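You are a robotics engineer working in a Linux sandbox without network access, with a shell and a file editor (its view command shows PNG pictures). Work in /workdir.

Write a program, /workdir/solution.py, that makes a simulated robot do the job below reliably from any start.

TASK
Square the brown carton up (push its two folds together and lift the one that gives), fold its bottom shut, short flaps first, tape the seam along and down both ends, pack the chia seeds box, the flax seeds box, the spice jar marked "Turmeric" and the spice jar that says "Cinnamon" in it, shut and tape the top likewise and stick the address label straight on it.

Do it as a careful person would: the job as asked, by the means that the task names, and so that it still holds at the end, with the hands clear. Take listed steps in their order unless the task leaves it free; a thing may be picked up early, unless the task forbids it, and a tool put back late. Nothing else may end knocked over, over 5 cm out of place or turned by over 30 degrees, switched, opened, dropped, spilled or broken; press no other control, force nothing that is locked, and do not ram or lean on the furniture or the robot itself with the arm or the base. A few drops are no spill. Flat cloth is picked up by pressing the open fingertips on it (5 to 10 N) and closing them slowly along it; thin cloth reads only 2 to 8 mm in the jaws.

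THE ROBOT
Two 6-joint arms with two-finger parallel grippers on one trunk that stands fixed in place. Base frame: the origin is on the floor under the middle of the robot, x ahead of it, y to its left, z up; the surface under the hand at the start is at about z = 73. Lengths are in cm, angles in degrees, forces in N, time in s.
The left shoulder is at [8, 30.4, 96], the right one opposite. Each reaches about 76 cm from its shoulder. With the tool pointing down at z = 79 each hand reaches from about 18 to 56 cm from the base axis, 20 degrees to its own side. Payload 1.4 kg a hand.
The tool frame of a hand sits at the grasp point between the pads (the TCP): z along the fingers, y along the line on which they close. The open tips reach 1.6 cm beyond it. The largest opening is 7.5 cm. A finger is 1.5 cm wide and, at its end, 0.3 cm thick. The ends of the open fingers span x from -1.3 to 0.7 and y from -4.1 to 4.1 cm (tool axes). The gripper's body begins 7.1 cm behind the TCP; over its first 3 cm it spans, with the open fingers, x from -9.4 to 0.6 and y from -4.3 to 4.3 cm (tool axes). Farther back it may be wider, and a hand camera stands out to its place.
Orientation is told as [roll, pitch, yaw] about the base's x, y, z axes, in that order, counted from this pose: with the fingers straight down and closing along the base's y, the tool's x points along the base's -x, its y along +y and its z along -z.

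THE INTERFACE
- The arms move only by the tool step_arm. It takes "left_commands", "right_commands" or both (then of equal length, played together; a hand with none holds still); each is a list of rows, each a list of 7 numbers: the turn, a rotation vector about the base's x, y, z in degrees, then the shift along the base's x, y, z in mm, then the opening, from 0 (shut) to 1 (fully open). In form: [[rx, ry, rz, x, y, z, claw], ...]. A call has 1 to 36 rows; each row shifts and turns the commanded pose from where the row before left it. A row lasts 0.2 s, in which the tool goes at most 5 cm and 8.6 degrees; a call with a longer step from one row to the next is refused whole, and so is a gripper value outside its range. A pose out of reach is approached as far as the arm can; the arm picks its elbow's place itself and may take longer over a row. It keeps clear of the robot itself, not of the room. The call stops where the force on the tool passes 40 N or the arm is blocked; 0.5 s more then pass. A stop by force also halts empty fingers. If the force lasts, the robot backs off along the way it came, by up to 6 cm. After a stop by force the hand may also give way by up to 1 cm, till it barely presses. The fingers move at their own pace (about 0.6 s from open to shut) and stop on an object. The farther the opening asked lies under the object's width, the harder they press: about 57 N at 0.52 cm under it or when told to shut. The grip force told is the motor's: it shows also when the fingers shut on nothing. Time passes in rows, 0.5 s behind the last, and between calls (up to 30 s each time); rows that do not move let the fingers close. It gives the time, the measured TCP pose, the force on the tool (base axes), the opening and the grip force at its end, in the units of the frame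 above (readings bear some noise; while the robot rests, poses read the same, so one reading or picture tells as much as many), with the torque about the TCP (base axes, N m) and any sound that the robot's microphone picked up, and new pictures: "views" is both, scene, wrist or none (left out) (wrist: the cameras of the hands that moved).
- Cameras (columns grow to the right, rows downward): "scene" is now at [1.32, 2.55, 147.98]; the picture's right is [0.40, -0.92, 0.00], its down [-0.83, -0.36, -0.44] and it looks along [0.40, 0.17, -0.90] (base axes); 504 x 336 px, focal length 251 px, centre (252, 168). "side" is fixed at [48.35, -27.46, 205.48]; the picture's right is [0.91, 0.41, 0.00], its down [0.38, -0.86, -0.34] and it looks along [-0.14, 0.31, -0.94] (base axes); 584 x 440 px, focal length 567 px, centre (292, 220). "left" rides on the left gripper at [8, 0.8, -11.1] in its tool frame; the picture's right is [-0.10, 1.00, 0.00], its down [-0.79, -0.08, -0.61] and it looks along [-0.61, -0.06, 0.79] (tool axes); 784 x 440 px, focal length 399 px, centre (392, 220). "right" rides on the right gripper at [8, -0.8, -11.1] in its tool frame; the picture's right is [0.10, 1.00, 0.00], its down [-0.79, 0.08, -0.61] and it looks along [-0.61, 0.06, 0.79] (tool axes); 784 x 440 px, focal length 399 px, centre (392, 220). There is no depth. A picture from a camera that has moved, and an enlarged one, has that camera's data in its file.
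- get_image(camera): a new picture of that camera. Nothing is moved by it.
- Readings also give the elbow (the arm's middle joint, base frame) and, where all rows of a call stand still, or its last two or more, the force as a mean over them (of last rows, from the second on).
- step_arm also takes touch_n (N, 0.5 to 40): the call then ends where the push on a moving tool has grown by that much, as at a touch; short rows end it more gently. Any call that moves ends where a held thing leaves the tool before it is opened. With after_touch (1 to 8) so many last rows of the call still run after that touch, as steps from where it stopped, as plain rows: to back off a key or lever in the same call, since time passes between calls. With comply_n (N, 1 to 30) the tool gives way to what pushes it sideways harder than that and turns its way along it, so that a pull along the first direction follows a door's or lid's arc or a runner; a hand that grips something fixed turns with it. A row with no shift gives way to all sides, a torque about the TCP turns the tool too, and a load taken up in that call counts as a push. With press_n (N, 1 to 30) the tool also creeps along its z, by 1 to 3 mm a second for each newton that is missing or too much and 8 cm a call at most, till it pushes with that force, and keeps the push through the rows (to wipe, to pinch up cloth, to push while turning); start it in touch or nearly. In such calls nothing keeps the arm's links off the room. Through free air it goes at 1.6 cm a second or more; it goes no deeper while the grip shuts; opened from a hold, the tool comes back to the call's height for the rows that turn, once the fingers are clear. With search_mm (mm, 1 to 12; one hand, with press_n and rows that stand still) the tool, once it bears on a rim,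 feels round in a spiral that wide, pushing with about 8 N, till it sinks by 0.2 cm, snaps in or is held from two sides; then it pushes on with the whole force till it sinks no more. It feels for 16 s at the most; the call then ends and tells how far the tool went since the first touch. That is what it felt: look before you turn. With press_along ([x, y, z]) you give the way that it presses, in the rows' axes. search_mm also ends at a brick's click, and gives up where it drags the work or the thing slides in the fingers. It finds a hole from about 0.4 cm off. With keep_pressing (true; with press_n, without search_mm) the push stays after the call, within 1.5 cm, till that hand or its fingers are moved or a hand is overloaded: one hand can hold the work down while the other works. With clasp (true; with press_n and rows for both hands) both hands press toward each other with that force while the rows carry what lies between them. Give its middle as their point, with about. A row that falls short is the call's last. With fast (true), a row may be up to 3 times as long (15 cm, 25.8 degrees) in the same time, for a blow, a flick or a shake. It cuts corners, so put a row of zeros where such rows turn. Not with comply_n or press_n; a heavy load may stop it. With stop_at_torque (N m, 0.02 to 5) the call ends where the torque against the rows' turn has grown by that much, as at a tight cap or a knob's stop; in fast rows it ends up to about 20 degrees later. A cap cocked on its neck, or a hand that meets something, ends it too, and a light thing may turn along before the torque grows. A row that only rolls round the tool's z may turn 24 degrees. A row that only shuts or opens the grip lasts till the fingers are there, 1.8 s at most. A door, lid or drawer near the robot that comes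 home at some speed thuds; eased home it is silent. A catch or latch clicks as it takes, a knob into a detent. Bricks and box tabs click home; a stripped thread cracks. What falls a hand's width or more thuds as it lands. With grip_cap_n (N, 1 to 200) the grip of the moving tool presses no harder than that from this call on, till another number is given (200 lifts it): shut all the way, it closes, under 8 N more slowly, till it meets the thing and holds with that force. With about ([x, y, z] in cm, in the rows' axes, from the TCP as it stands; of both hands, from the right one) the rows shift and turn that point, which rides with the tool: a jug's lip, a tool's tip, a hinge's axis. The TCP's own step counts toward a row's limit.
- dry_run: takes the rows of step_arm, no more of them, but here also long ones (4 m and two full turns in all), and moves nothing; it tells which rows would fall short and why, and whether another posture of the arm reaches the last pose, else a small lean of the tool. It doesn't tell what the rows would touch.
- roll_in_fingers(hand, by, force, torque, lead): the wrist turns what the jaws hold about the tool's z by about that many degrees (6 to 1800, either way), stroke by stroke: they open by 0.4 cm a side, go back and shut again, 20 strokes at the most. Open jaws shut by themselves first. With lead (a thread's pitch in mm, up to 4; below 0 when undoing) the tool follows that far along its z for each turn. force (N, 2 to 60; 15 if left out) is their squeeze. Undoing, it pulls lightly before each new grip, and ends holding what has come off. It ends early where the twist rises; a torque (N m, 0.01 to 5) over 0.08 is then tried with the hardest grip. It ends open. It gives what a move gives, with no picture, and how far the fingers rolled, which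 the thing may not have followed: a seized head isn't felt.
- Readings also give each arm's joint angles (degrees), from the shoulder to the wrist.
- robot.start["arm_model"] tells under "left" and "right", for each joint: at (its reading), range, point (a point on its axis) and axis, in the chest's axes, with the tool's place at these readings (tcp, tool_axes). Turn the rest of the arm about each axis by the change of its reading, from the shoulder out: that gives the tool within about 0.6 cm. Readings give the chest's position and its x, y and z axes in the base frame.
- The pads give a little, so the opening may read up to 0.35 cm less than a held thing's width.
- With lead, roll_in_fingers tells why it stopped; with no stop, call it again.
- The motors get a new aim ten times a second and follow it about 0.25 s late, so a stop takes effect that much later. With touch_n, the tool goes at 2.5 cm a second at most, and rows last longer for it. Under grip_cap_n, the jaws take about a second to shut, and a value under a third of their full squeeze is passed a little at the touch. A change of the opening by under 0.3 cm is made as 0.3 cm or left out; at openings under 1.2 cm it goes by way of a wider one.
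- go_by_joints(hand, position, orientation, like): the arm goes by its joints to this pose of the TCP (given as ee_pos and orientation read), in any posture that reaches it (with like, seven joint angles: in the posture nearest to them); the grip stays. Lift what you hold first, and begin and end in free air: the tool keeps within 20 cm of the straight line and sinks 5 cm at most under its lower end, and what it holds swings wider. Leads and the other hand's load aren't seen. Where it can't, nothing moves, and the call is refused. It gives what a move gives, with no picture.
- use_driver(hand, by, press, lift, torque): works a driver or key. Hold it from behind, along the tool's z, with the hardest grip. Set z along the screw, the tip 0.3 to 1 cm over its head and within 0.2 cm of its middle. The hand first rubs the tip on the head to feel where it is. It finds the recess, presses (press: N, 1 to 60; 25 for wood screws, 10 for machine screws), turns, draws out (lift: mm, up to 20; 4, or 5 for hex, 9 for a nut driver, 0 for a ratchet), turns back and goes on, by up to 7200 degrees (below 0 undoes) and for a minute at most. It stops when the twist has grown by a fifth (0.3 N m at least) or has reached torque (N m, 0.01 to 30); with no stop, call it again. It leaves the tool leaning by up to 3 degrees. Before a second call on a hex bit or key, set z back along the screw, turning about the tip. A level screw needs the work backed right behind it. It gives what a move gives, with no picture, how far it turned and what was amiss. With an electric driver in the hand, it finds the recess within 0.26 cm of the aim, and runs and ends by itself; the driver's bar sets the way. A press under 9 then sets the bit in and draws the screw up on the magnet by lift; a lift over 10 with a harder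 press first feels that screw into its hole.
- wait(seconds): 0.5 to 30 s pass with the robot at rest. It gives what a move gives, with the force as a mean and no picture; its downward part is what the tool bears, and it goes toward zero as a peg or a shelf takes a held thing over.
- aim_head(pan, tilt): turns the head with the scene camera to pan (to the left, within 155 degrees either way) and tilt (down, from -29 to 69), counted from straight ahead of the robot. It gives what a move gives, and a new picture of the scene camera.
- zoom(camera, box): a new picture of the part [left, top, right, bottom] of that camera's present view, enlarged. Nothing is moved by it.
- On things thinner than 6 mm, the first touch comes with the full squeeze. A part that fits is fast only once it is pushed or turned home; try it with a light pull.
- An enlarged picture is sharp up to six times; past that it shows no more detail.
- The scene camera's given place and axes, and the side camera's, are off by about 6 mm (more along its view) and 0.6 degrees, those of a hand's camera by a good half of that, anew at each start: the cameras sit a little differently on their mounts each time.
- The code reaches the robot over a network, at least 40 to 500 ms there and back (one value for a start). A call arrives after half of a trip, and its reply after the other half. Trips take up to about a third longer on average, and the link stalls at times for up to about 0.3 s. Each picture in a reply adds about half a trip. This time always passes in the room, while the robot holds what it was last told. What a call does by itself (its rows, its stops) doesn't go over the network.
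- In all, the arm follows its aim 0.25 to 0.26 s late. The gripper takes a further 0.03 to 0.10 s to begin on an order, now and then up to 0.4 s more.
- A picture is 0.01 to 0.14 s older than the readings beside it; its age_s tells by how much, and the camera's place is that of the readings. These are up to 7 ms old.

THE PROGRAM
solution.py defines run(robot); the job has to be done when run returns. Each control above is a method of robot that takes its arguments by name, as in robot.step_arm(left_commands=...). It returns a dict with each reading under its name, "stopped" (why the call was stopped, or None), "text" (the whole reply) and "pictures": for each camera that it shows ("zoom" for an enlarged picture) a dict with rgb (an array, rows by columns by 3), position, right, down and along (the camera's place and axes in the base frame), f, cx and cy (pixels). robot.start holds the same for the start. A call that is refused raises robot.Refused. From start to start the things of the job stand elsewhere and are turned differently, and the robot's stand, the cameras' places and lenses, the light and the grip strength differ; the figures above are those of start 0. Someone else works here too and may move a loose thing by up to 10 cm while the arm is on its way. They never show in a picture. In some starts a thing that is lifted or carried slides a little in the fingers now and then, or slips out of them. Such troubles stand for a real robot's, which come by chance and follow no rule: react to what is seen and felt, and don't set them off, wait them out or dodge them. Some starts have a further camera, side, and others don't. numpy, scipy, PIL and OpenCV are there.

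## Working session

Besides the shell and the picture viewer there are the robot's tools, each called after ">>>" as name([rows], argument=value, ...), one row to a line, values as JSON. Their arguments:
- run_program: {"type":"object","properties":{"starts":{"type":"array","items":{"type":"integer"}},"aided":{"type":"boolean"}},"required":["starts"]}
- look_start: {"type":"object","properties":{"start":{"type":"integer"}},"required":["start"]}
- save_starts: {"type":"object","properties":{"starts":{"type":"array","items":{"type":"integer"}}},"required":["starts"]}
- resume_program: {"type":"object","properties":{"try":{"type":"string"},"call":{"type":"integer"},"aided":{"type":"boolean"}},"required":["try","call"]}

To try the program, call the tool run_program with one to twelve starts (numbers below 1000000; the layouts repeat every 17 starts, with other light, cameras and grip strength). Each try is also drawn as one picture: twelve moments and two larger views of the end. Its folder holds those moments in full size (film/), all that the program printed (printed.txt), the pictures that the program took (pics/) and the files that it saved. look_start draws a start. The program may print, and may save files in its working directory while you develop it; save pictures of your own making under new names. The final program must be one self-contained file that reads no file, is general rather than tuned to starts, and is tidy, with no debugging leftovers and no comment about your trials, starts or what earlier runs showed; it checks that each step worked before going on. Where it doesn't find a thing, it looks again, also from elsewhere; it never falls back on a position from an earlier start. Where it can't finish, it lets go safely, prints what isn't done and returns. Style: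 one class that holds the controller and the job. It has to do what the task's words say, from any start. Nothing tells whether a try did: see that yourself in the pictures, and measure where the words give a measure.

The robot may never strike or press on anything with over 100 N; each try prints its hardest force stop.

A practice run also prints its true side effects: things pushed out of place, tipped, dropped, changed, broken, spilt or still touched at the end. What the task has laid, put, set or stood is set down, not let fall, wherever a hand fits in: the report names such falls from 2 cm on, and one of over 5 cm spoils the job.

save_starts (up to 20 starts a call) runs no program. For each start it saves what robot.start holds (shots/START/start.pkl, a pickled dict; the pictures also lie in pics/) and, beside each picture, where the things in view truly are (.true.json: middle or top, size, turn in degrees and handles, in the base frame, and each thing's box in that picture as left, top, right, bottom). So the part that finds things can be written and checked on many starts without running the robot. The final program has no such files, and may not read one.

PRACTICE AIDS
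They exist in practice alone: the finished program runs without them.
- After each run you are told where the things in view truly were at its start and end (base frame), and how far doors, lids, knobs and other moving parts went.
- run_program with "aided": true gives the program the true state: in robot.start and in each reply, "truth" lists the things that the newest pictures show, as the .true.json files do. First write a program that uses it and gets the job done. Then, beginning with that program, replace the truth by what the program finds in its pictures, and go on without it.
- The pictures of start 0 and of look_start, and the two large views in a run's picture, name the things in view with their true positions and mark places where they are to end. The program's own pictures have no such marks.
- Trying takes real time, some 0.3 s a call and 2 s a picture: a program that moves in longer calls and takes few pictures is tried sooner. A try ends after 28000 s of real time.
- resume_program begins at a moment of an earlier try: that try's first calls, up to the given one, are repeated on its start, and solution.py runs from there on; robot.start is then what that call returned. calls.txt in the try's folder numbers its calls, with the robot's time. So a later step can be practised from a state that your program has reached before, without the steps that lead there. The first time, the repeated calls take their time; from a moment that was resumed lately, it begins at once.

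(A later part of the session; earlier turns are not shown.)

```bash
cd /workdir; cat lg; echo == 157; sed -n '/07stan/,$p' runs/098_start157/log.txt | cut -c1-190 | head -60
```

```text
#!/bin/bash
# lg run_start from_pattern lines : compact log
sed -n "/$2/,\$p" /workdir/runs/$1/log.txt | grep -v "^   roll\|^   confirm\|^   overlap\|^   check\|^   width\|^   down" | sed 's/; the commanded pose.*//; s/"left joints allow.*//; s/\.\]/]/g; s/\. / /g; s/  */ /g' | cut -c1-${4:-190} | head -${3:-30}
== 157
[345] 07stanupri t=940 real=979 cpu=78
   chia seeds box True left 0.15 [-0.5  -0.   -0.87] [ 45.58 -14.76  73.7 ]
   check [-0.2  -0.2  -1.87] 0.44 117.20
   width 3.55 [-0.12 -0.2  -0.26]
   down [ 0.02 -0.02  0.  ]
  m q=1.20 at [ 43.6 -11.   78.2] yaw -100.2 skew 90 up [ 2. -2. -2. -2.] [368]  C=[49.9, -12.7, 78.0] yaw -101.0 tilt 90
   packed [3.47 2.42] -3.05 0.54
[369] 08packchiaseedbox t=994 real=1025 cpu=81
   flax seeds box True left 0.48 [-0.57 -0.   -0.82] [46.56 -8.1  73.7 ]
   check [-0.18 -0.07 -0.98] 0.43 114.89
   width 3.50 [-0.11 -0.17 -0.29]
   down [ 0.04  0.03 -0.07]
  m q=1.15 at [ 43.6 -11.   78.2] yaw -100.2 skew 90 up [ 1. -2. -3. -3.] [391]  C=[49.9, -12.7, 78.0] yaw -101.0 tilt 90
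   packed [-3.35  2.39] -1.03 0.52
[392] 09packflaxseedbox t=1044 real=1070 cpu=83
   turmeric jar False left 1.00 [-0.26 -0.   -0.97] [36.5  5.  73. ]
   check [ 0.18 -0.01  0.02] 0.45 237.37
   width 3.86 [-0.06  0.01 -0.15]
   down [-0.06 -0.09 -0.15]
   turmeric jar 1 right 0.62 [-0.17 -0.   -0.98] [ 39.53 -13.54  73.7 ]
   check [ 0.31  0.06 -0.  ] 0.44 235.60
   width 3.84 [-0.03 -0.14 -0.41]
[420] STOP ["right joints allow a turn about the tool's z of: [140.0, -100.0]", 'heard: thud', 'stopped in row 1 (right hand): the held thing left the tool; the commanded pose is now the mea
   right now [48.9, 50.1, 0.0, 56.8, 65.7, 87.4, -19.9] F [0.5, -0.5, 0.7]
[421] in ['pack', 'carry_goods', 'travel', 'move', 'follow', 'send', 'send']
   TROUBLE an arm was stopped: stopped in row 1 (right hand): the held thing left the tool; the commanded pose is now the measured one
   found label 0.51 [ 62.11  20.04 172.99] (9.0, 5.8, 7.5)
   found cinnamon jar 0.39 [42.8  16.81  0.07] (4.1, 4.1, 7.4)
   found turmeric jar 0.12 [40.45 15.74  0.05] (4.1, 4.1, 7.4)
  SEARCH q=1.20 at [ 43.7 -11.   78.2] yaw -99.6 skew 90 up [ 2. -2.  1.  0.] [436]  C=[49.9, -12.7, 78.0] yaw -101.0 tilt 90
   turmeric jar False left 0.82 [-0.71 -0.   -0.71] [36.5  5.  73. ]
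   check [ 0.13  0.16 -0.02] 0.17 136.91 0.17 0.17
[440] in ['pack', 'carry_goods', 'check_thing']
   TROUBLE the turmeric jar is no longer where it was
   found label 0.51 [ 62.1   20.04 173.01] (9.0, 5.8, 7.5)
   found cinnamon jar 0.48 [42.81 16.82 -0.02] (4.1, 4.1, 7.4)
   found turmeric jar 0.12 [40.45 15.77 -0.06] (4.1, 4.1, 7.4)
  SEARCH q=1.18 at [ 43.8 -11.   78.2] yaw -99.4 skew 90 up [-1. -2. -1.  0.] [454]  C=[49.9, -12.7, 78.0] yaw -101.0 tilt 90
   turmeric jar False left 0.83 [-0.71 -0.   -0.71] [36.5  5.  73. ]
   check [ 0.13  0.18 -0.03] 0.16 135.52 0.16 0.17
[457] in ['pack', 'carry_goods', 'check_thing']
   TROUBLE the turmeric jar is no longer where it was
   found label 0.51 [ 62.1   20.04 173.02] (9.0, 5.8, 7.5)
   found cinnamon jar 0.47 [42.8  16.82 -0.02] (4.1, 4.1, 7.4)
   found turmeric jar 0.12 [40.45 15.76 -0.12] (4.1, 4.1, 7.4)
  SEARCH q=1.18 at [ 43.7 -11.   78.2] yaw -99.4 skew 90 up [-1. -2. -1.  0.] [471]  C=[49.9, -12.7, 78.0] yaw -101.0 tilt 90
   turmeric jar False left 0.67 [-0.26 -0.   -0.97] [36.5  5.  73. ]
   check [ 0.14  0.02 -0.  ] 0.20 143.14 0.20 0.15
   width 0.00 [-0.25 -0.08 -0.23]
[479] in ['pack', 'carry_goods']
   TROUBLE did not get hold of the turmeric jar
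   found label 0.51 [ 62.1   20.05 173.02] (9.0, 5.8, 7.5)
   found cinnamon jar 0.45 [42.73 16.84 -0.03] (4.1, 4.1, 7.4)
   found turmeric jar 0.13 [40.33 15.79 -0.03] (4.1, 4.1, 7.4)
  SEARCH q=1.20 at [ 43.8 -11.   78.2] yaw -99.4 skew 90 up [ 1. -2.  2.  0.] [494]  C=[49.9, -12.7, 78.0] yaw -101.0 tilt 90
   turmeric jar False left 0.87 [-0.71 -0.   -0.71] [36.5  5.  73. ]
   check [ 0.18  0.27 -0.05] 0.15 137.53 0.15 0.18
[498] in ['pack', 'carry_goods', 'check_thing']
   TROUBLE the turmeric jar is no longer where it was
Gave up: the turmeric jar is no longer where it was. Not done: pack the turmeric jar, pack the cinnamon jar, fold the short top flaps, fold the long top flaps, tape the top, stick the label 
```

```bash
cd /workdir && echo == 162; sed -n '/06tip/,$p' runs/098_start162/log.txt | cut -c1-260 | head -50
```

```text
== 162
[319] 06tipover t=894 real=962 cpu=93
   confirm carton 0.39 574
   overlap 0.95261776
  m q=1.21 at [ 34.2 -14.   78.2] yaw -100.5 skew 90 up [ 2. -2. -1.  1.] [333]  C=[40.3, -15.6, 78.0] yaw -100.0 tilt 90 backB=90 frontB=90 rightB=90 rightW=90
[333] 07stanupri t=931 real=994 cpu=96
   chia seeds box True right 0.29 [-0.5  -0.   -0.87] [ 35.98 -17.61  73.7 ]
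   check [-0.    0.03  0.19] 0.48 85.42
   width 3.52 [ 0.03 -0.01 -0.32]
   down [ 0.06  0.04 -0.16]
  m q=1.18 at [ 34.2 -14.   78.2] yaw -100.4 skew 90 up [ 2. -3.  0.  2.] [356]  C=[40.3, -15.6, 78.0] yaw -100.0 tilt 90 rightW=90
   packed [3.16 2.02] -2.01 0.56
[357] 08packchiaseedbox t=984 real=1046 cpu=99
[357] in ['pack', 'best_plan', 'best', 'best']
   TROUBLE found no way to pack the flax seeds box
   found label 0.53 [ 39.94  22.72 270.16] (9.0, 5.8, 7.5)
   found flax seeds box 0.25 [45.67 12.81 -1.13] (5.6, 3.6, 7.4)
   found turmeric jar 0.46 [34.63  3.9  -0.12] (4.1, 4.1, 7.4)
   found cinnamon jar 0.19 [44.91  8.45  0.01] (4.1, 4.1, 7.4)
  SEARCH q=1.18 at [ 34.2 -13.9  78.2] yaw -100.5 skew 90 up [ 2. -2. -2.  2.] [372]  C=[40.3, -15.6, 78.0] yaw -100.0 tilt 90 rightW=90
[372] in ['pack', 'best_plan', 'best', 'best']
   TROUBLE found no way to pack the flax seeds box
   found label 0.53 [ 39.94  22.71 270.11] (9.0, 5.8, 7.5)
   found flax seeds box 0.30 [45.61 12.58 -5.19] (5.6, 3.6, 7.4)
   found turmeric jar 0.45 [34.62  3.9  -0.  ] (4.1, 4.1, 7.4)
   found cinnamon jar 0.19 [44.89  8.45 -0.1 ] (4.1, 4.1, 7.4)
  SEARCH q=1.19 at [ 34.2 -13.9  78.2] yaw -100.1 skew 90 up [ 2. -2. -0.  2.] [386]  C=[40.3, -15.6, 78.0] yaw -100.0 tilt 90 rightW=90
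[386] in ['pack', 'best_plan', 'best', 'best']
   TROUBLE found no way to pack the flax seeds box
   found label 0.53 [ 39.95  22.72 270.24] (9.0, 5.8, 7.5)
   found flax seeds box 0.29 [45.61 12.58 -5.2 ] (5.6, 3.6, 7.4)
   found turmeric jar 0.45 [34.63  3.9  -0.02] (4.1, 4.1, 7.4)
   found cinnamon jar 0.20 [44.91  8.45 -0.01] (4.1, 4.1, 7.4)
  SEARCH q=1.19 at [ 34.2 -13.9  78.2] yaw -100.4 skew 90 up [ 2. -2.  0.  2.] [400]  C=[40.3, -15.6, 78.0] yaw -100.0 tilt 90 rightW=90
[400] in ['pack', 'best_plan', 'best', 'best']
   TROUBLE found no way to pack the flax seeds box
   found label 0.53 [ 39.94  22.72 270.22] (9.0, 5.8, 7.5)
   found flax seeds box 0.29 [45.61 12.58 -5.19] (5.6, 3.6, 7.4)
   found turmeric jar 0.45 [34.64  3.9  -0.08] (4.1, 4.1, 7.4)
   found cinnamon jar 0.19 [45.6   8.77 -0.05] (4.1, 4.1, 7.4)
  SEARCH q=1.19 at [ 34.2 -13.9  78.2] yaw -100.4 skew 90 up [ 2. -2.  0.  2.] [415]  C=[40.3, -15.6, 78.0] yaw -100.0 tilt 90 rightW=90
[415] in ['pack', 'best_plan', 'best', 'best']
   TROUBLE found no way to pack the flax seeds box
Gave up: found no way to pack the flax seeds box. Not done: pack the flax seeds box, pack the turmeric jar, pack the cinnamon jar, fold the short top flaps, fold the long top flaps, tape the top, stick the label on, put the tape gun back, take the hands away
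```

```bash
cd /workdir && sed -n '1,/06tip/p' runs/098_start162/log.txt | grep -v "^   roll\|^   confirm\|^   overlap" | cut -c1-230 | grep -n -B6 -A14 "STOP" | head -50; ls runs/098_start162/film
```

```text
10-   found flax seeds box 0.32 [45.62 12.58 -4.24] (5.6, 3.6, 7.4)
11-   found turmeric jar 0.38 [34.61  3.89  0.21] (4.1, 4.1, 7.4)
12-   found cinnamon jar 0.36 [44.86  3.91 -0.09] (4.1, 4.1, 7.4)
13-[66] 00looktablover t=162 real=249 cpu=38
14-   pinned 0.09 0.12
15-  m q=1.33 at [ 50.7 -12.2  79.8] yaw -96.8 skew 18 up [ 0.  0. -0. -0.] [104]  C=[50.1, -12.7, 73.2] yaw -96.0 tilt 0
16:[109] STOP ["left joints allow a turn about the tool's z of: [80.0, -160.0]", "right joints allow a turn about the tool's z of: [10.0, -80.0]", 'stops so far: 1, the hardest at 40 N', 'stopped in row 34 (right hand): the force on 
17-   left now [66.1, 66.8, 0.0, 64.1, 26.6, 123.8, -37.5] F [0.3, -1.0, 0.3]
18-   right now [11.8, 50.9, 0.0, 66.3, 69.3, 86.5, 106.3] F [-2.9, -0.8, 0.8]
19-[111] in ['square_up', 'overbend', 'follow', 'send', 'send']
20-   TROUBLE an arm was stopped: stopped in row 34 (right hand): the force on the tool passed its limit at 40 N (the readings are from after the stop); the commanded pose is now the measured one
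21-   found label 0.52 [ 39.94  22.72 270.16] (9.0, 5.8, 7.5)
22-   found chia seeds box 0.43 [34.74 12.49  5.28] (5.6, 3.6, 7.4)
23-   found flax seeds box 0.24 [45.61 12.87  1.66] (5.6, 3.6, 7.4)
24-   found turmeric jar 0.38 [34.6   3.9   0.09] (4.1, 4.1, 7.4)
25-   found cinnamon jar 0.24 [45.62  8.67  0.  ] (4.1, 4.1, 7.4)
26-  SEARCH q=1.36 at [ 50.8 -11.5  79.8] yaw -94.3 skew 87 up [ 0.  0. -0.  0.] [127]  C=[50.3, -12.0, 73.2] yaw -94.0 tilt 0
27-  m q=1.35 at [ 51.3 -12.9  79.8] yaw -91.9 skew 91 up [ 0.  0. -0.  0.] [140]  C=[50.7, -13.4, 73.2] yaw -92.0 tilt 0 rightW=91
28-[140] 01squaup t=409 real=473 cpu=66
29-  m q=1.17 at [ 39.9 -15.8  84.3] yaw -85.8 skew 88 up [ 2. -2. -2.  1.] [154]  C=[32.6, -16.7, 84.4] yaw -85.0 tilt 90 rightW=87
30-[154] 02stanbottup t=448 real=506 cpu=69
00_0s.png
01_38s.png
02_112s.png
03_176s.png
04_257s.png
05_411s.png
06_526s.png
07_706s.png
08_828s.png
09_933s.png
10_1042s.png
11_1099s.png
```

```bash
cd /workdir && for s in 159 163; do echo == $s; grep -v "^   confirm\|^   overlap" runs/098_start$s/log.txt | cut -c1-200 | grep -B9 -A7 "TROUBLE" | head -40; done
```

```text
== 159
   roll [10.95  0.53 -0.28] 
   roll [7.31 0.78 1.12] 
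   roll [7.03 0.55 1.02]  rip
   roll [2.25 0.48 0.99]  rip, rip
   roll [-8.06  0.06  0.94]  rip, rip, rip rip, rip,
[310] STOP ['right hand out of reach, approached as far as the arm can: row 9 (row 9: the arm would meet the other arm; short by 0.6 cm and 0.0 degrees)', "left joints allow a turn about the tool's z 
   left now [35.4, 49.9, 0.0, 63.9, 20.2, 47.1, -33.2] F [0.2, 0.3, 15.7]
   right now [72.3, -5.3, 0.0, 133.5, -20.7, 138.3, -44.8] F [1.4, -1.5, -4.4]
[312] in ['tape_shut', 'tape_seam', 'roll_tape', 'follow', 'send', 'send']
   TROUBLE an arm was stopped: out of reach
   found label 0.53 [ 45.22  14.56 112.46] (9.0, 5.8, 7.5)
   found chia seeds box 0.43 [46.07 25.95 27.74] (5.6, 3.6, 7.4)
   found flax seeds box 0.41 [36.14 21.83 18.1 ] (5.6, 3.6, 7.4)
   found turmeric jar 0.40 [42.7  33.79 -0.19] (4.1, 4.1, 7.4)
   found cinnamon jar 0.41 [32.78 29.63 -0.08] (4.1, 4.1, 7.4)
  SEARCH q=1.23 at [ 47.5 -18.5  84.3] yaw -48.3 skew 90 up [90. 90. 90. 90.] [334]  C=[41.8, -23.1, 84.4] yaw -49.0 tilt 90 frontB=90
   tape [-1.3  -0.49 -0.52 -0.5 ]
== 163
   roll [ 8.3  -0.33 -1.28] 
   roll [11.1   0.04 -0.45] 
   roll [12.34 -0.02 -3.02] 
   roll [ 8.32 -0.37 -3.62] 
   roll [ 8.3  -0.49 -1.3 ] 
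   roll [11.16 -0.01 -0.56] 
   roll [7.27 0.32 0.99] 
   roll [7.2  0.45 1.  ] 
[376] in ['tape_shut', 'tape_seam', 'tape_right_end', 'roll_tape']
   TROUBLE the roller got stuck
   found label 0.54 [ 52.09   9.54 181.54] (9.0, 5.8, 7.5)
   found chia seeds box 0.46 [41.91 14.55 96.92] (5.6, 3.6, 7.4)
   found flax seeds box 0.51 [42.15  3.75 86.81] (5.6, 3.6, 7.4)
   found turmeric jar 0.35 [32.76 13.92  0.18] (4.1, 4.1, 7.4)
   found cinnamon jar 0.35 [33.41  3.46  0.  ] (4.1, 4.1, 7.4)
  SEARCH q=1.30 at [ 45.8 -15.9  84.3] yaw -44.1 skew 90 up [44. 88. 35. 88.] [398]  C=[40.4, -20.8, 84.4] yaw -44.0 tilt 90 frontB=45
  m q=1.30 at [ 47.5 -17.8  84.3] yaw -47.4 skew 90 up [45. 84. 35. 87.] [411]  C=[41.8, -22.4, 84.4] yaw -47.0 tilt 90 frontB=44
```

```bash
cd /workdir && cat src/g_open.py
```

```text
    # ------------------------------------------------------------ squaring the carton up

    def floor_room(self, places, points):
        """How far points of something flat stay from trays and card, at each of its places (x, y, yaw)."""
        points = apply(standing(*np.moveaxis(places, -1, 0), TABLE + .5), points)
        return np.min([box_distance(points, (frame, half + 99 * Z)).min(-1)
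                       for frame, half in self.solids['trays'] + self.solids['card']], 0)

    def align_carton(self):
        """Brings the lying carton to where the arms can work on it, with the flaps of its free end towards the robot."""
        flat, soft = self.carton['skew'] < 9, self.carton['lower'].min() < 80
        if soft and self.carton['skew'] > 50:
            self.tow_carton()
            return
        half = (LENGTH + WIDTH * abs(cos(self.carton['skew']))) / 2
        u, v = grid(np.linspace(-1, 1, 11), np.linspace(-1, 1, 9))
        rim = np.column_stack([u * half, v * (HEIGHT / 2 + FLAP), 0 * u])[np.maximum(abs(u), abs(v)) == 1]
        fingers = np.array([(half + 2, side * 4.2, 0) for side in (1, -1)])

        def awkwardness(places):
            x, y, yaw = places.T
            beyond = 2 * np.maximum(abs(x - 49) - 2.7, 0) + np.maximum(abs(wrap(yaw + 95)) - 10, 0) + np.maximum(abs(y + 17) - 15, 0)
            room = self.floor_room(places, np.vstack([rim, fingers]))
            return beyond + (abs(x - 48) / 2 + abs(y + 19) / 8 + abs(wrap(yaw + 95)) / 6 + np.interp(room, (-9, .2, 1.5), (30, 1, 0))
                             + 2 * np.maximum(self.table_edge + 12.8 - x, 0)) * (1 if flat else .1)

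        places = np.column_stack(grid(np.arange(44, 55, 1.), np.arange(-32, -5, .5), np.arange(-103, -84, 4.)))
        goal = places[awkwardness(places).argmin()]
        for attempt in range(6):
            frame = self.carton['frame']
            here = np.r_[apply(frame, carton_middle(self.carton))[:2], goal[2] + wrap(yaw_of(frame) - goal[2])]
            if np.diff(awkwardness(np.array([goal, here]))) < 1.8 + .5 * attempt:
                return
            share = np.linspace(0, 1, 13)[:, None]
            bends = np.column_stack(grid(np.arange(-6, 7, 1.5), np.arange(-6, 7, 1.5), [-20, 0, 20]))[:, None]
            ways = here + (goal - here) * share + bends * np.sin(np.pi * share)**.5
            room = np.minimum(self.floor_room(ways[:, 1:-1], rim), 1.5).mean(1)
            way = ways[np.argmax(room - np.linalg.norm(bends[:, 0] * (1, 1, .2), axis=1) / 40)]
            self.drag_carton(way[:max(2, np.cumprod(abs(way[:, 2] - here[2]) < 70).sum())])
            self.park()
            if flat:
                self.find_flat_carton(self.overview())
            else:
                self.check_carton(skew=8 * soft)
        raise Trouble('could not lay the carton straight')

    def slide_carton(self, ways, force):
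        """Presses fingertips on the carton at the second pose of their ways and takes it along to the last but one."""
        for hand, way in ways.items():
            self.travel(hand, way[0], 0, hold=0)
        self.confirm_carton()
        pushes = {}
        for hand, way in ways.items():
            heading = np.gradient(way[1:-1, :3, 3], axis=0)
            heading /= np.linalg.norm(heading, axis=1, keepdims=True) + .1
            pushes[hand] = [way[1], pushing(way[1], -force * Z),
                            *(pushing(frame, force * (.3 * ahead - Z)) for frame, ahead in zip(way[2:-1], heading[1:])),
                            pushing(way[-2], -force * Z), way[-2], way[-1]]
        self.follow(pushes, step=1.3)

    def drag_carton(self, places):
        """Slides the flat or shut carton's middle through places (x, y, yaw) under a fingertip of each hand."""
        top = max(corners(solid)[:, 2].max() for solid in carton_solids(self.carton)[::3])
        level, spread, force = (TABLE + 2 * BOARD, 9.5, 5) if self.carton['skew'] <= 50 else (top, 5.3, 4)
        places = np.concatenate([places[:1], places, places[-1:]])
        frames = standing(*(places - (0, 0, places[[0, -1], 2].mean())).T, level)
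        roll, lean, slant = grid(np.arange(0, 360, 45), [15, 30], [0, .25, .5, .9])
        ways, other = {}, ()
        for hand, side in SIDE.items():
            tips = apply(frames, spread * side * Y)
            tips[[0, -1], 2] = top + 4
            grips = tool(np.column_stack([slant, -side * sin(lean), -cos(lean)]), X, np.zeros(3)) @ turn(Z, roll)
            ways[hand] = self.choose('drag the carton', hand, shift(tips) @ grips[:, None], self.obstacles(['carton', 'table']),
                                     (lean - 15) / 40 + slant, opening=0, other=other)
            other = self.along(hand, ways[hand], 0)
        self.slide_carton(ways, force)
        change = places[-1] - places[0]
        self.carton = moved(self.carton, change * (1, 1, 0), change[2])

    def tow_carton(self):
        """Pulls the open tube into reach by its lowest flap, as it would shear under a push from above.

        It trails the fingertips, so a pull to the side also turns it.
        """
        for _ in range(3):
            (x, y), yaw = self.carton['frame'][:2, 3], yaw_of(self.carton['frame'])
            if 44.7 < x < 52.7 and -27 < y < -2 and -104 < yaw < -79:
                return
            aside = np.clip(np.clip(wrap(yaw + 90), -8, 8), -22 - y, -3 - y)
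            offsets = np.outer([0, 0, .25, .5, .75, 1, 1], (1.3 * (49 - x), aside, 0))
            spots = apply(self.carton['frame'], (0, -WIDTH / 2, HEIGHT / 2 + FLAP - 1.3)) + offsets
            spots[[0, -1]] += 2.5 * (Z - X)
            panels = moving_panels([moved(self.carton, offset) for offset in offsets])
            around = self.obstacles(['carton', 'table']) + [panel for (_, wall), panel in panels.items() if wall != NEAR]
            ways, cost = self.pin_poses(spots, [40, 36, 32, 27])
            self.slide_carton({'left': self.choose('tow the carton', 'left', ways, around, cost, opening=0)}, 3.5)
            self.carton = moved(self.carton, .65 * offsets[-1], -aside)
            self.check_carton(skew=8)

    def fold_tip(self, carton, angle):
        """Where fingertips touch the lying carton's right wall, just under its upper fold, at a skew."""
        below = np.interp(angle, (36, 110), (.25, 1.5))
        return apply(carton['frame'], (LENGTH / 2 + .8 + WIDTH * cos(angle), WIDTH * (sin(angle) - .5) - BOARD - below, 0))

    def pin_poses(self, tips, leans):
        """Rows of poses in which the left fingertips come down on the lying carton's lowest flap from the robot's side."""
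        e, up, near = self.carton['frame'][:3, :3].T
        slant, lean = grid([-.2, -.05, .1, .25, .4], leans)
        along = np.outer(slant, e) - np.outer(sin(lean), near) - np.outer(cos(lean), up)
        return tool(along[:, None], -e, np.array(tips)), abs(slant - .25) + abs(lean - leans[0]) / 15

    def fold_poses(self, tips):
        """Rows of poses in which the open right fingers push the lying carton's fold."""
        e, up, near = self.carton['frame'][:3, :3].T
        slant = np.array([-.3, -.15, .05, .2, .35])
        return tool((np.outer(slant, e) - up)[:, None], -e, np.array(tips)), 2 * abs(slant - .05)

    def start_opening(self):
        """Holds the left fold's lower layer and pushes the right fold towards it, lifting it as it gives."""
        e, up, near = self.carton['frame'][:3, :3].T
        strip = apply(self.carton['frame'], (0, -WIDTH / 2 - BOARD, HEIGHT / 2 + FLAP))
        angles = (2, 6, 10, 15, 20, 28, 35, 42)
        tips = [self.fold_tip(self.carton, angle) for angle in angles]
        behind = tips[0] + .7 * e - .1 * up
        around = self.obstacles(['carton', 'table', 'trays'])
        ways, cost = self.pin_poses([strip + 4 * up, strip], [18])
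        above, pin = self.choose('hold the flat carton', 'left', ways, around, cost, opening=0, other=())
        ways, cost = self.fold_poses([behind + 5 * up, behind, *tips, self.fold_tip(self.carton, 20) + 2 * e])
        way = self.choose('push the fold', 'right', ways, around, cost, opening=FULL_OPENING, other=self.along('left', pin, 0))
        self.travel('right', way[0], FULL_OPENING, hold=0)
        self.travel('left', above, 0, hold=0)
        self.confirm_carton()
        pin = self.pin_strip(pin, near)
        self.move('right', way[1], step=1, hold=2)
        self.move('right', *(pushing(frame, -6 * e) for frame in way[2:-1]), step=.5, hold=8)
        self.move('right', pushing(way[-3], -3 * e), way[-1], shift(5 * up) @ way[-1], step=1)
        self.move('left', pin, shift(2 * near + 2 * up) @ pin, step=1)
        self.carton['skew'] = 18

    def pin_strip(self, edge, outwards):
        """Steps the left fingertips off the upper layer on to the narrow strip of the lower one that stands out."""
        levels = []
        for offset in np.r_[-1.2, np.arange(-.45, 1.2, .14)]:
            frame = shift(offset * outwards) @ edge
            self.move('left', shift(1.8 * Z) @ frame, frame, step=.5)
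            levels.append(self.fingertip('left')[2])
            self.note('probe', offset, (self.fingertip('left') - apply(edge, TIP * Z)) @ outwards, levels[-1] - TABLE)
            if levels[-1] < levels[0] - .25:
                self.move('left', pushing(shift(.2 * Z) @ frame, -12 * Z), hold=2)
                self.note('pinned', (self.fingertip('left') - apply(edge, TIP * Z)) @ outwards, self.fingertip('left')[2] - TABLE)
                return shift(.2 * Z) @ frame
            self.move('left', shift(1.8 * Z) @ frame, step=1, hold=0)
        raise Trouble('did not feel the edge of the flat carton')

    def overbend(self):
        """Pushes the half open carton well past square, as its creases spring back."""
        carton = self.carton
        e, up, near = carton['frame'][:3, :3].T
        goods = [solid for name in THINGS for solid in self.solids[name]]
        for slide in np.arange(np.clip(carton['frame'][1, 3] + 16, 0, 5), 9, .5):
            bent = carton_panels(dict(carton, frame=shift(slide * e) @ carton['frame'], skew=135))
            points = np.concatenate([np.linspace(*edge, 15) for edge in outline(bent.values())[0]])
            if min(box_distance(points, solid).min() for solid in goods) > 1.2:
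                break
        angles = np.linspace(carton['skew'], 134, 12)
        slides = np.interp(angles, (max(60, angles[0]), 115), (0, slide))[:, None] * e
        spot = apply(carton['frame'], (1, -WIDTH / 2, HEIGHT / 2 + FLAP - .9))
        above = spot + 3.5 * near + 2.5 * up
        around = self.obstacles(['carton', 'table', 'trays'])
        ways, cost = self.pin_poses([above, spot + up, *(spot + slides), above + slides[-1]], [40, 36, 32])
        pin = self.choose('hold the carton down', 'left', ways, around, cost, opening=0, other=())
        tips = [self.fold_tip(carton, angle) for angle in angles] + slides
        back = [self.fold_tip(carton, angle) + slides[-1] for angle in (115, 100, 85, 70)]
        ways, cost = self.fold_poses([tips[0] + 2.5 * e + 4 * up, tips[0] + 2.5 * e, *tips, *back, back[-1] + 1.5 * (e + up)])
        way = self.choose('push the fold', 'right', ways, around, cost, opening=FULL_OPENING, other=self.along('left', pin[-2], 0))
        self.travel('left', pin[0], 0, hold=0)
        self.travel('right', way[0], FULL_OPENING, hold=0)
        self.confirm_carton()
        self.follow({'left': [pin[1], pin[2], pushing(pin[2], -12 * up)], 'right': [way[1]] * 3}, step=1)
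        drag = 3.5 * np.minimum(np.linalg.norm(np.diff(slides, axis=0, prepend=0), axis=1) * 3, 1)
        pushes = [(cos(angle) * up * (angle > 90) - sin(angle) * e) * np.interp(angle, (100, 134), (3, 5.5)) for angle in angles]
        self.follow({'left': [pushing(frame, pull * e - 12 * up) for frame, pull in zip(pin[2:], drag)],
                     'right': [pushing(frame, push) for frame, push in zip(way[2:-5], pushes)]}, step=1)
        self.call('wait', seconds=12)
        self.move('right', *way[-5:], step=1.5)
        self.move('left', *pin[-2:], step=1)
        self.carton = dict(carton, frame=shift(slides[-1]) @ carton['frame'], skew=88)

    def square_up(self):
        """Opens the flat carton to a square tube that lies on its front wall."""
        for _ in range(9):
            self.align_carton()
            if self.carton['skew'] < 9:
                self.start_opening()
            else:
                self.overbend()
            self.check_carton(skew=8)
            if self.carton['skew'] > 86:
                return
        if self.carton['skew'] < 78:
            raise Trouble('could not square the carton up')
```

```bash
cd /workdir && cat > /tmp/v.py <<'E'
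from S import *
exec(open('tools/data.py').read())
from PIL import Image
a=np.array(Image.open('runs/098_start162/film/04_257s.png').convert('RGB'))
b=pic('098_start162',103); c=pic('098_start162',126)
print(a.shape,b.shape,c.shape)
H=400
Image.fromarray(np.hstack([cv2.resize(x,(x.shape[1]*H//x.shape[0],H)) for x in (a,b,c)])).save('view/a.png')
E
./py /tmp/v.py; sed -n 100,112p runs/098_start162/calls.txt | xargs
```

```text
(400, 640, 3) (336, 504, 3) (726, 1494, 3)
100 278.4 s step_arm 101 283.3 s step_arm 102 286.8 s step_arm 103 287.0 s zoom 104 288.6 s get_image 105 296.7 s step_arm 106 300.2 s step_arm 107 300.4 s zoom 108 303.6 s step_arm 109 311.1 s step_arm 110 311.9 s go_by_joints 111 312.8 s go_by_joints 112 313.9 s step_arm/workdir/S.py:49: RuntimeWarning: invalid value encountered in cast
  im*=min(1.6,235/np.percentile(im,99.5)); p=dict(T[0],rgb=im.clip(0,255).astype(np.uint8),cx=cx,cy=cy)
```

View /workdir/view/a.png

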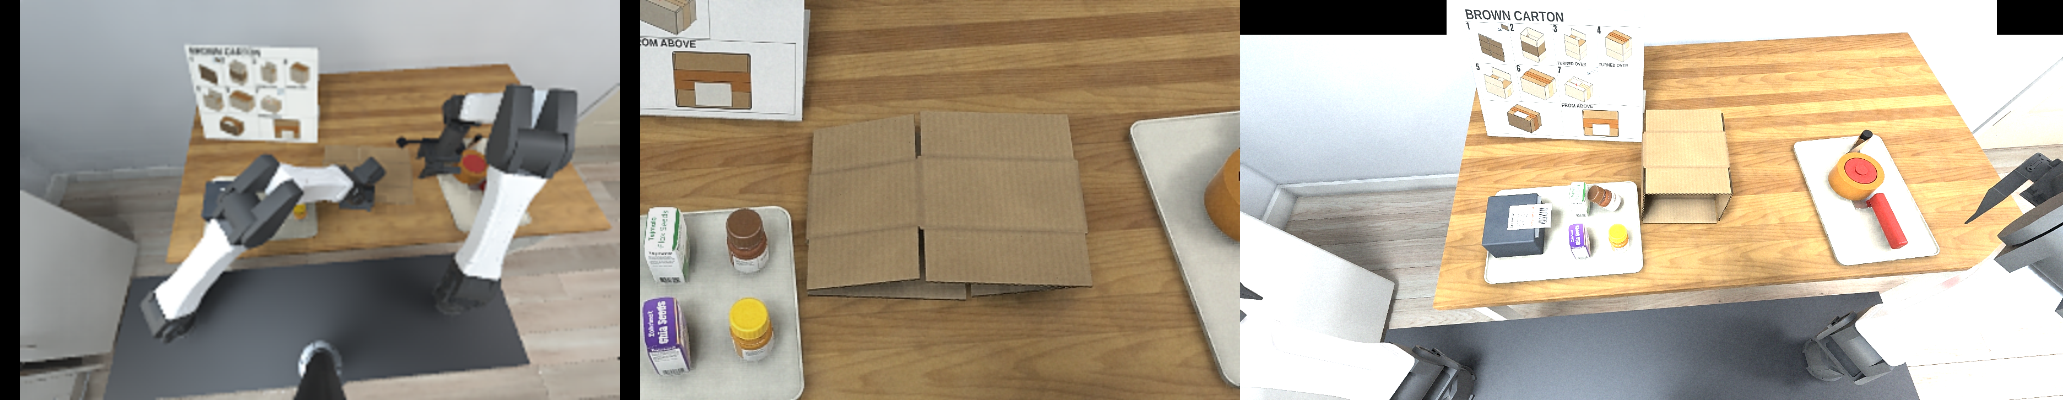

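```bash
cd /workdir && cat from; cat dev/low.py | head -30; for s in runs/098_start* runs/087_start*; do awk '/00look/{f=1} f&&/ m q=/{match($0,/skew [0-9]+/); sk=substr($0,RSTART+5,RLENGTH-5); match($0,/C=\[[^]]*\] yaw [-0-9.]+/); printf "%s %s | ", sk, substr($0,RSTART+3,RLENGTH-3)} /01squa/{print FILENAME; exit}' $s/log.txt | sed 's/, 73.[0-9]\] yaw//g; s/\.0 |/ |/g; s/runs.//; s/.log.txt//' ; done
```

```text
#!/bin/bash
# from RUN CALL FIRST LAST
cd /workdir; (echo "FIRST, LAST = $3, $4"; cat dev/from.py) > dev/_from.py; ./build dev/_from.py runs/$1/st_$(printf %04d $2)*
def run(robot):
    b = Dev(robot); V=[]; b.verbose=True
    old=b.follow
    def follow(ways,**o):
        r=old(ways,**o)
        if b.load['left'] and np.linalg.norm(b.fingertip('left')-b.carton['frame'][:3,3])<28:
            V.append((b.photo(b.carton['frame'][None,:3,3],3),b.hand_picture('left'),b.balls('left',b.hand_angles('left'),3.6),b.carton))
            t=b.true('chia seeds box'); print(apply(np.linalg.inv(b.carton['frame']),b.fingertip('left')).round(1),[(x['tilt'],x['centre']) for x in t],end='')
            b.tell(look=False)
        return r
    b.follow=follow
    try: b.pack('chia seeds box')
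    except Trouble as e: print(e)
    keep('v',V)
17 45.3, -4.8 -85 | 86 45.9, -6.4 -83 | 88 46.8, -8.2 -79 | 098_start153
19 47.5, -9.4 -96 | 83 48.0, -11.4 -92 | 90 48.9, -13.1 -89 | 098_start154
20 48.2, -8.7 -94 | 88 48.8, -10.6 -91 | 098_start155
17 48.6, -12.7 -93 | 85 49.1, -13.7 -90 | 91 49.5, -14.2 -88 | 098_start156
18 49.4, -5.6 -90 | 88 49.9, -7.3 -88 | 098_start157
19 47.4, -12.7 -92 | 83 47.9, -14.1 -91 | 90 48.2, -14.8 -89 | 098_start158
18 48.7, -12.9 -87 | 85 49.1, -13.6 -84 | 91 49.5, -14.2 -83 | 098_start159
18 47.8, -12.9 -92 | 90 48.2, -13.8 -90 | 098_start160
17 47.9, -19.7 -97 | 88 48.3, -21.0 -95 | 098_start161
18 50.1, -12.7 -96 | 91 50.7, -13.4 -92 | 098_start162
5 47.3, -15.9 -93 | 5 47.7, -16.4 -93 | 5 48.2, -16.9 -92 | 5 48.6, -17.5 -91 | 19 48.9, -17.1 -88 | 91 49.2, -17.1 -88 | 098_start163
19 47.0, -7.7 -91 | 87 47.6, -9.3 -88 | 098_start164
18 48.9, -14.9 -93 | 90 49.1, -15.2 -92 | 087_start151
18 47.3, -9.0 -91 | 83 47.8, -10.5 -89 | 89 48.7, -12.3 -85 | 087_start152
19 45.6, -4.7 -90 | 82 46.1, -6.1 -88 | 85 46.9, -7.9 -84 | 90 47.7, -9.7 -81 | 087_start85
18 47.9, -9.5 -97 | 83 48.1, -11.1 -94 | 90 48.9, -13.0 -91 | 087_start86
18 48.0, -8.3 -93 | 88 48.5, -10.0 -90 | 087_start87
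20 48.2, -12.4 -93 | 85 48.7, -14.6 -91 | 90 49.0, -15.2 -90 | 087_start90
17 49.4, -12.6 -87 | 76 49.9, -13.7 -85 | 91 50.2, -14.3 -83 | 087_start91
18 49.4, -12.7 -93 | 82 49.7, -13.8 -88 | 87 50.3, -14.9 -86 | 087_start94
17 47.8, -15.2 -96 | 77 48.1, -15.8 -95 | 90 48.3, -16.4 -94 | 087_start95
19 50.4, -8.6 -94 | 88 50.9, -10.2 -91 | 087_start97
19 50.2, -6.7 -93 | 83 50.7, -8.4 -89 | 88 51.6, -10.1 -86 | 087_start98
18 48.1, -17.7 -91 | 89 48.2, -18.0 -90 | 087_start99
```

```bash
cd /workdir && cat > dev/ob.py <<'E'
def run(robot):
    b = Dev(robot); V=[]
    print('card', [corners(s)[[0,2]].round(1) for s in b.solids['card']])
    old=b.follow
    def follow(ways,**o):
        if len(ways)==2 and len(ways['right'])==12 and sys._getframe(1).f_code.co_name=='overbend':
            for k in range(0,12,2):
                try: r=old({h:w[k:k+2] for h,w in ways.items()},hold=0,**o)
                finally:
                    print(k,'F',b.reading['left_contact_force'],b.reading['right_contact_force'],'L',(b.fingertip('left')-apply(ways['left'][k+1][0],TIP*Z)).round(1),'R',(b.fingertip('right')-apply(ways['right'][k+1][0],TIP*Z)).round(1),end=' '); full(b,'')
                    if k>=6: V.append(b.photo(b.carton['frame'][None,:3,3]+(0,8,0),4))
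            return r
        return old(ways,**o)
    b.follow=follow
    import sys
    try:
        b.align_carton(); b.start_opening(); b.check_carton(skew=8); b.overbend()
    except Trouble as e: print(e)
    keep('v',V)
E
./build dev/ob.py runs/098_start162/st_0066*
```

```text
(no output)
```

>>> resume_program(try="098_start162", call=66, aided=true)

```text
start 162: the program ran to its end; ended at 332 s after 62 calls; force stops 0; side effects: none; picture: runs/099_start162/film.png
truly, at the start (base frame, cm): brown carton middle [42.8, -20.7, 73.2], turned -42.0 degrees; chia seeds box middle [34.0, 11.9, 77.2], turned 4.0 degrees; brown carton inside top [40.0, -23.9, 79.8], turned -42.0 degrees; flax seeds box middle [44.7, 11.9, 77.2], turned -5.0 degrees; spice jar middle [34.3, 3.4, 77.0], turned 10.0 degrees; spice jar middle [44.8, 3.4, 77.0], turned -8.0 degrees; address label middle [39.2, 22.0, 81.0], turned 0.0 degrees; brown carton left wall middle [41.0, -19.0, 73.8], turned to 2.0 degrees (shut 90.0, open 0.0); brown carton left bottom flap middle [35.7, -24.8, 73.8], turned to 0.0 degrees (shut 90.0, open 0.0); brown carton front bottom flap middle [37.3, -26.7, 73.2], turned to 0.0 degrees (shut 90.0, open 0.0); brown carton left top flap middle [46.2, -13.3, 73.8], turned to 0.0 degrees (shut 90.0, open 0.0); lid middle [34.3, 3.4, 79.9], turned 10.0 degrees; brown carton front top flap middle [48.3, -14.7, 73.2], turned to 0.0 degrees (shut 90.0, open 0.0); lid middle [44.8, 3.4, 79.9], turned -8.0 degrees; brown carton back wall middle [52.4, -29.5, 74.0], turned to 178.0 degrees (shut 90.0, open 0.0); brown carton back bottom flap middle [46.9, -35.5, 74.0], turned to 0.0 degrees (shut 90.0, open 0.0)
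truly, at the end (base frame, cm): brown carton middle [49.0, -16.6, 73.2], turned -90.0 degrees; chia seeds box middle [34.0, 11.9, 77.2], turned 4.0 degrees; brown carton inside top [44.7, -16.6, 79.9], turned -90.0 degrees; flax seeds box middle [44.7, 11.9, 77.2], turned -5.0 degrees; spice jar middle [34.3, 3.4, 77.0], turned 10.0 degrees; spice jar middle [44.8, 3.4, 77.0], turned -8.0 degrees; address label middle [39.2, 22.0, 81.0], turned 0.0 degrees; brown carton front bottom flap middle [40.8, -16.6, 73.2], turned to -0.0 degrees (shut 90.0, open 0.0); brown carton left bottom flap middle [41.2, -14.1, 73.8], turned to 0.5 degrees (shut 90.0, open 0.0); brown carton back wall middle [49.0, -29.6, 74.0], turned to 178.0 degrees (shut 90.0, open 0.0); brown carton back bottom flap middle [40.8, -29.6, 74.0], turned to 0.0 degrees (shut 90.0, open 0.0); brown carton left wall middle [49.0, -14.1, 73.8], turned to 2.0 degrees (shut 90.0, open 0.0); brown carton back top flap middle [57.1, -29.6, 74.0], turned to 0.0 degrees (shut 90.0, open 0.0); lid middle [34.3, 3.4, 79.9], turned 10.0 degrees; brown carton front top flap middle [57.1, -16.6, 73.2], turned to 0.0 degrees (shut 90.0, open 0.0); brown carton left top flap middle [56.7, -14.1, 73.8], turned to 0.0 degrees (shut 90.0, open 0.0)
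truly, parts that move: brown carton left wall turns from 90 (shut) to 0 (open) degrees: 2 at the start, 2 to 2 on the way, 2 at the end; brown carton left bottom flap turns from 90 (shut) to 0 (open) degrees: 0 at the start, 0 to 0.6 on the way, 0.5 at the end; brown carton front bottom flap turns from 90 (shut) to 0 (open) degrees: 0 at the start, -0.1 to 0 on the way, -0 at the end; brown carton left top flap turns from 90 (shut) to 0 (open) degrees: 0 at the start, 0 to 0 on the way, 0 at the end; brown carton front top flap turns from 90 (shut) to 0 (open) degrees: 0 at the start, 0 to 0 on the way, 0 at the end; brown carton back wall turns from 90 (shut) to 0 (open) degrees: 178 at the start, 178 to 178 on the way, 178 at the end; brown carton back bottom flap turns from 90 (shut) to 0 (open) degrees: 0 at the start, 0 to 0 on the way, 0 at the end; brown carton back top flap turns from 90 (shut) to 0 (open) degrees: 0 at the start, 0 to 0 on the way, 0 at the end
card [array([[63.7, -7.8, 73. ],
       [71.9, 49.6, 73. ]])]
   confirm carton 0.36 745
   overlap 0.97496206
   confirm carton 0.51 299
   overlap 0.95326775
   pinned 0.10 0.13
  m q=1.36 at [ 49.6 -13.3  79.8] yaw -93.9 skew 4 up [-0.  0.  0. -0.] [106]  C=[49.0, -13.8, 73.2] yaw -94.0 tilt 0
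   confirm carton 0.36 690
   overlap 0.9711557
0 F [-1.5, 0.4, 12.7] [0.0, 0.4, -0.7] L [-0.1 -0.2  0.3] R [-0.1  0.4 -0.2]  C=[49.2, -13.8, 73.2] yaw -93.0 backB=0.0 backT=0.0 backW=178.0 frontB=-0.0 leftB=0.6 leftT=0.0 leftW=2.0
2 F [-1.8, 0.2, 13.6] [-1.1, -0.4, 0.0] L [-0.1 -0.2  0.3] R [-0.1  1.1 -0.4]  C=[49.2, -13.8, 73.2] yaw -93.0 backB=0.0 backT=0.0 backW=178.0 frontB=-0.0 leftB=0.6 leftT=0.0 leftW=2.0
4 F [-2.7, 2.0, 13.6] [-1.3, 0.1, -0.8] L [-0.2 -0.1  0.4] R [-0.1  1.4 -0.2]  C=[49.2, -13.8, 73.2] yaw -93.0 backB=0.0 backT=0.0 backW=178.0 frontB=-0.0 leftB=0.6 leftT=0.0 leftW=2.0
6 F [-2.3, 6.6, 13.8] [2.5, 0.2, 0.1] L [0.1 0.7 0.4] R [0.1 1.6 0.1]  C=[49.5, -14.7, 73.2] yaw -93.0 backB=0.0 backT=0.0 backW=178.0 frontB=-0.0 frontT=0.0 leftB=0.6 leftT=0.0 leftW=2.0
8 F [-1.9, 5.2, 13.4] [-2.0, 0.2, -0.3] L [0.4 1.2 0.4] R [-0.1  1.9  0.2]  C=[49.7, -16.0, 73.2] yaw -93.0 backB=0.0 backT=0.0 backW=178.0 frontB=-0.0 frontT=0.0 leftB=0.6 leftT=0.0 leftW=2.0
10 F [-0.7, 0.1, 13.6] [-2.7, -0.5, 0.5] L [0.5 1.6 0.3] R [-0.3  1.9 -0.4]  C=[49.7, -16.0, 73.2] yaw -93.0 backB=0.0 backT=0.0 backW=178.0 frontB=-0.0 frontT=0.0 leftB=0.6 leftT=0.0 leftW=2.0
```

```bash
cd /workdir && ./build dev/all.py && cat > /tmp/v.py <<'E'
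from S import *
import re
seen={}
for d in sorted(glob.glob('runs/098_start*')+glob.glob('runs/087_start*')+glob.glob('runs/083_start*')):
    run=d[5:]; st=int(run.split('start')[1])
    f=sorted(glob.glob(d+'/st_*'))[0]; b=bot(run,int(f.split('st_')[-1][:4]))
    m=[re.match(r'\s+m q=\S+ at \[(.*?)\] yaw (\S+) skew (\S+)',l) for l in open(d+'/log.txt')]
    m=[x for x in m if x and 10<float(x[3])<40]
    if not m: continue
    p=np.array(m[0][1].split(),float); yaw=float(m[0][2])
    goods=[s for n in THINGS for s in b.solids[n]]
    def room(x,y,yaw):
        c=lying_carton(x,y,yaw,133); pts=np.concatenate([np.linspace(*e,15) for e in outline(carton_solids(c))[0]])
        return min(box_distance(pts,s).min() for s in goods)
    half=15.5
    u, v = grid(np.linspace(-1, 1, 11), np.linspace(-1, 1, 9))
    rim = np.column_stack([u * half, v * (HEIGHT / 2 + FLAP), 0 * u])[np.maximum(abs(u), abs(v)) == 1]
    fingers = np.array([(half + 2, side * 4.2, 0) for side in (1, -1)])
    mid=np.r_[p[:2]+6.5*np.array([cos(yaw),sin(yaw)]),yaw]
    fr=b.floor_room(mid+np.outer([0,2,4],(0,-1,0)),np.vstack([rim,fingers]))
    seen.setdefault(st%17,[]).append('%.1f/%.1f y%.0f fr%s'%(room(p[0],p[1],yaw),room(p[0],p[1]-3,yaw),mid[1],fr.round(0)))
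for k in sorted(seen): print(k,*seen[k],sep=' | ')
E
./py /tmp/v.py
```

```text
0 | 4.0/6.8 y-11 fr[ 2. -0. -2.] | 3.7/6.6 y-11 fr[ 2. -0. -2.] | 4.0/6.9 y-11 fr[ 2. -0. -2.]
1 | 5.0/7.9 y-16 fr[ 2.  0. -1.] | 5.1/8.0 y-16 fr[ 2.  0. -2.] | 5.1/8.0 y-15 fr[ 3.  1. -1.]
2 | 1.3/1.9 y-15 fr[ 2. -0. -2.] | 0.8/1.4 y-15 fr[ 2. -0. -2.] | 1.6/2.2 y-15 fr[ 2. -0. -2.]
3 | -0.4/1.4 y-19 fr[ 2. -0. -2.] | -0.3/1.0 y-19 fr[ 1. -1. -3.]
4 | 1.7/3.5 y-12 fr[ 2.  0. -2.] | 1.7/3.2 y-12 fr[ 3.  1. -1.]
5 | -0.3/0.3 y-19 fr[ 1. -1. -3.] | -1.1/0.5 y-19 fr[ 1. -1. -3.]
6 | 0.0/1.7 y-19 fr[3. 4. 4.] | 0.1/1.8 y-19 fr[4. 5. 5.]
7 | 2.3/3.9 y-19 fr[4. 4. 4.] | 1.9/3.4 y-19 fr[4. 4. 4.]
8 | 0.8/1.0 y-25 fr[1. 3. 5.] | 0.4/0.9 y-26 fr[2. 4. 4.]
9 | -0.5/0.3 y-19 fr[2. 3. 2.] | 1.0/1.0 y-19 fr[1. 1. 1.]
10 | 1.1/1.5 y-22 fr[2. 4. 3.] | 1.4/3.4 y-23 fr[5. 3. 1.]
11 | 1.2/2.4 y-14 fr[ 3.  1. -1.] | 1.2/2.6 y-14 fr[ 3.  1. -1.]
12 | 5.1/8.0 y-16 fr[ 2.  0. -2.] | 4.4/7.3 y-15 fr[ 2.  0. -2.]
13 | 7.6/10.5 y-14 fr[ 1. -1. -3.] | 7.2/10.1 y-14 fr[ 2.  0. -2.]
14 | 0.2/2.3 y-25 fr[1. 3. 4.] | 0.2/2.0 y-24 fr[2. 4. 4.]
15 | 0.3/2.2 y-22 fr[2. 4. 2.] | 0.9/2.1 y-21 fr[1. 3. 2.]
16 | 2.0/4.5 y-15 fr[ 2. -0. -2.]
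```

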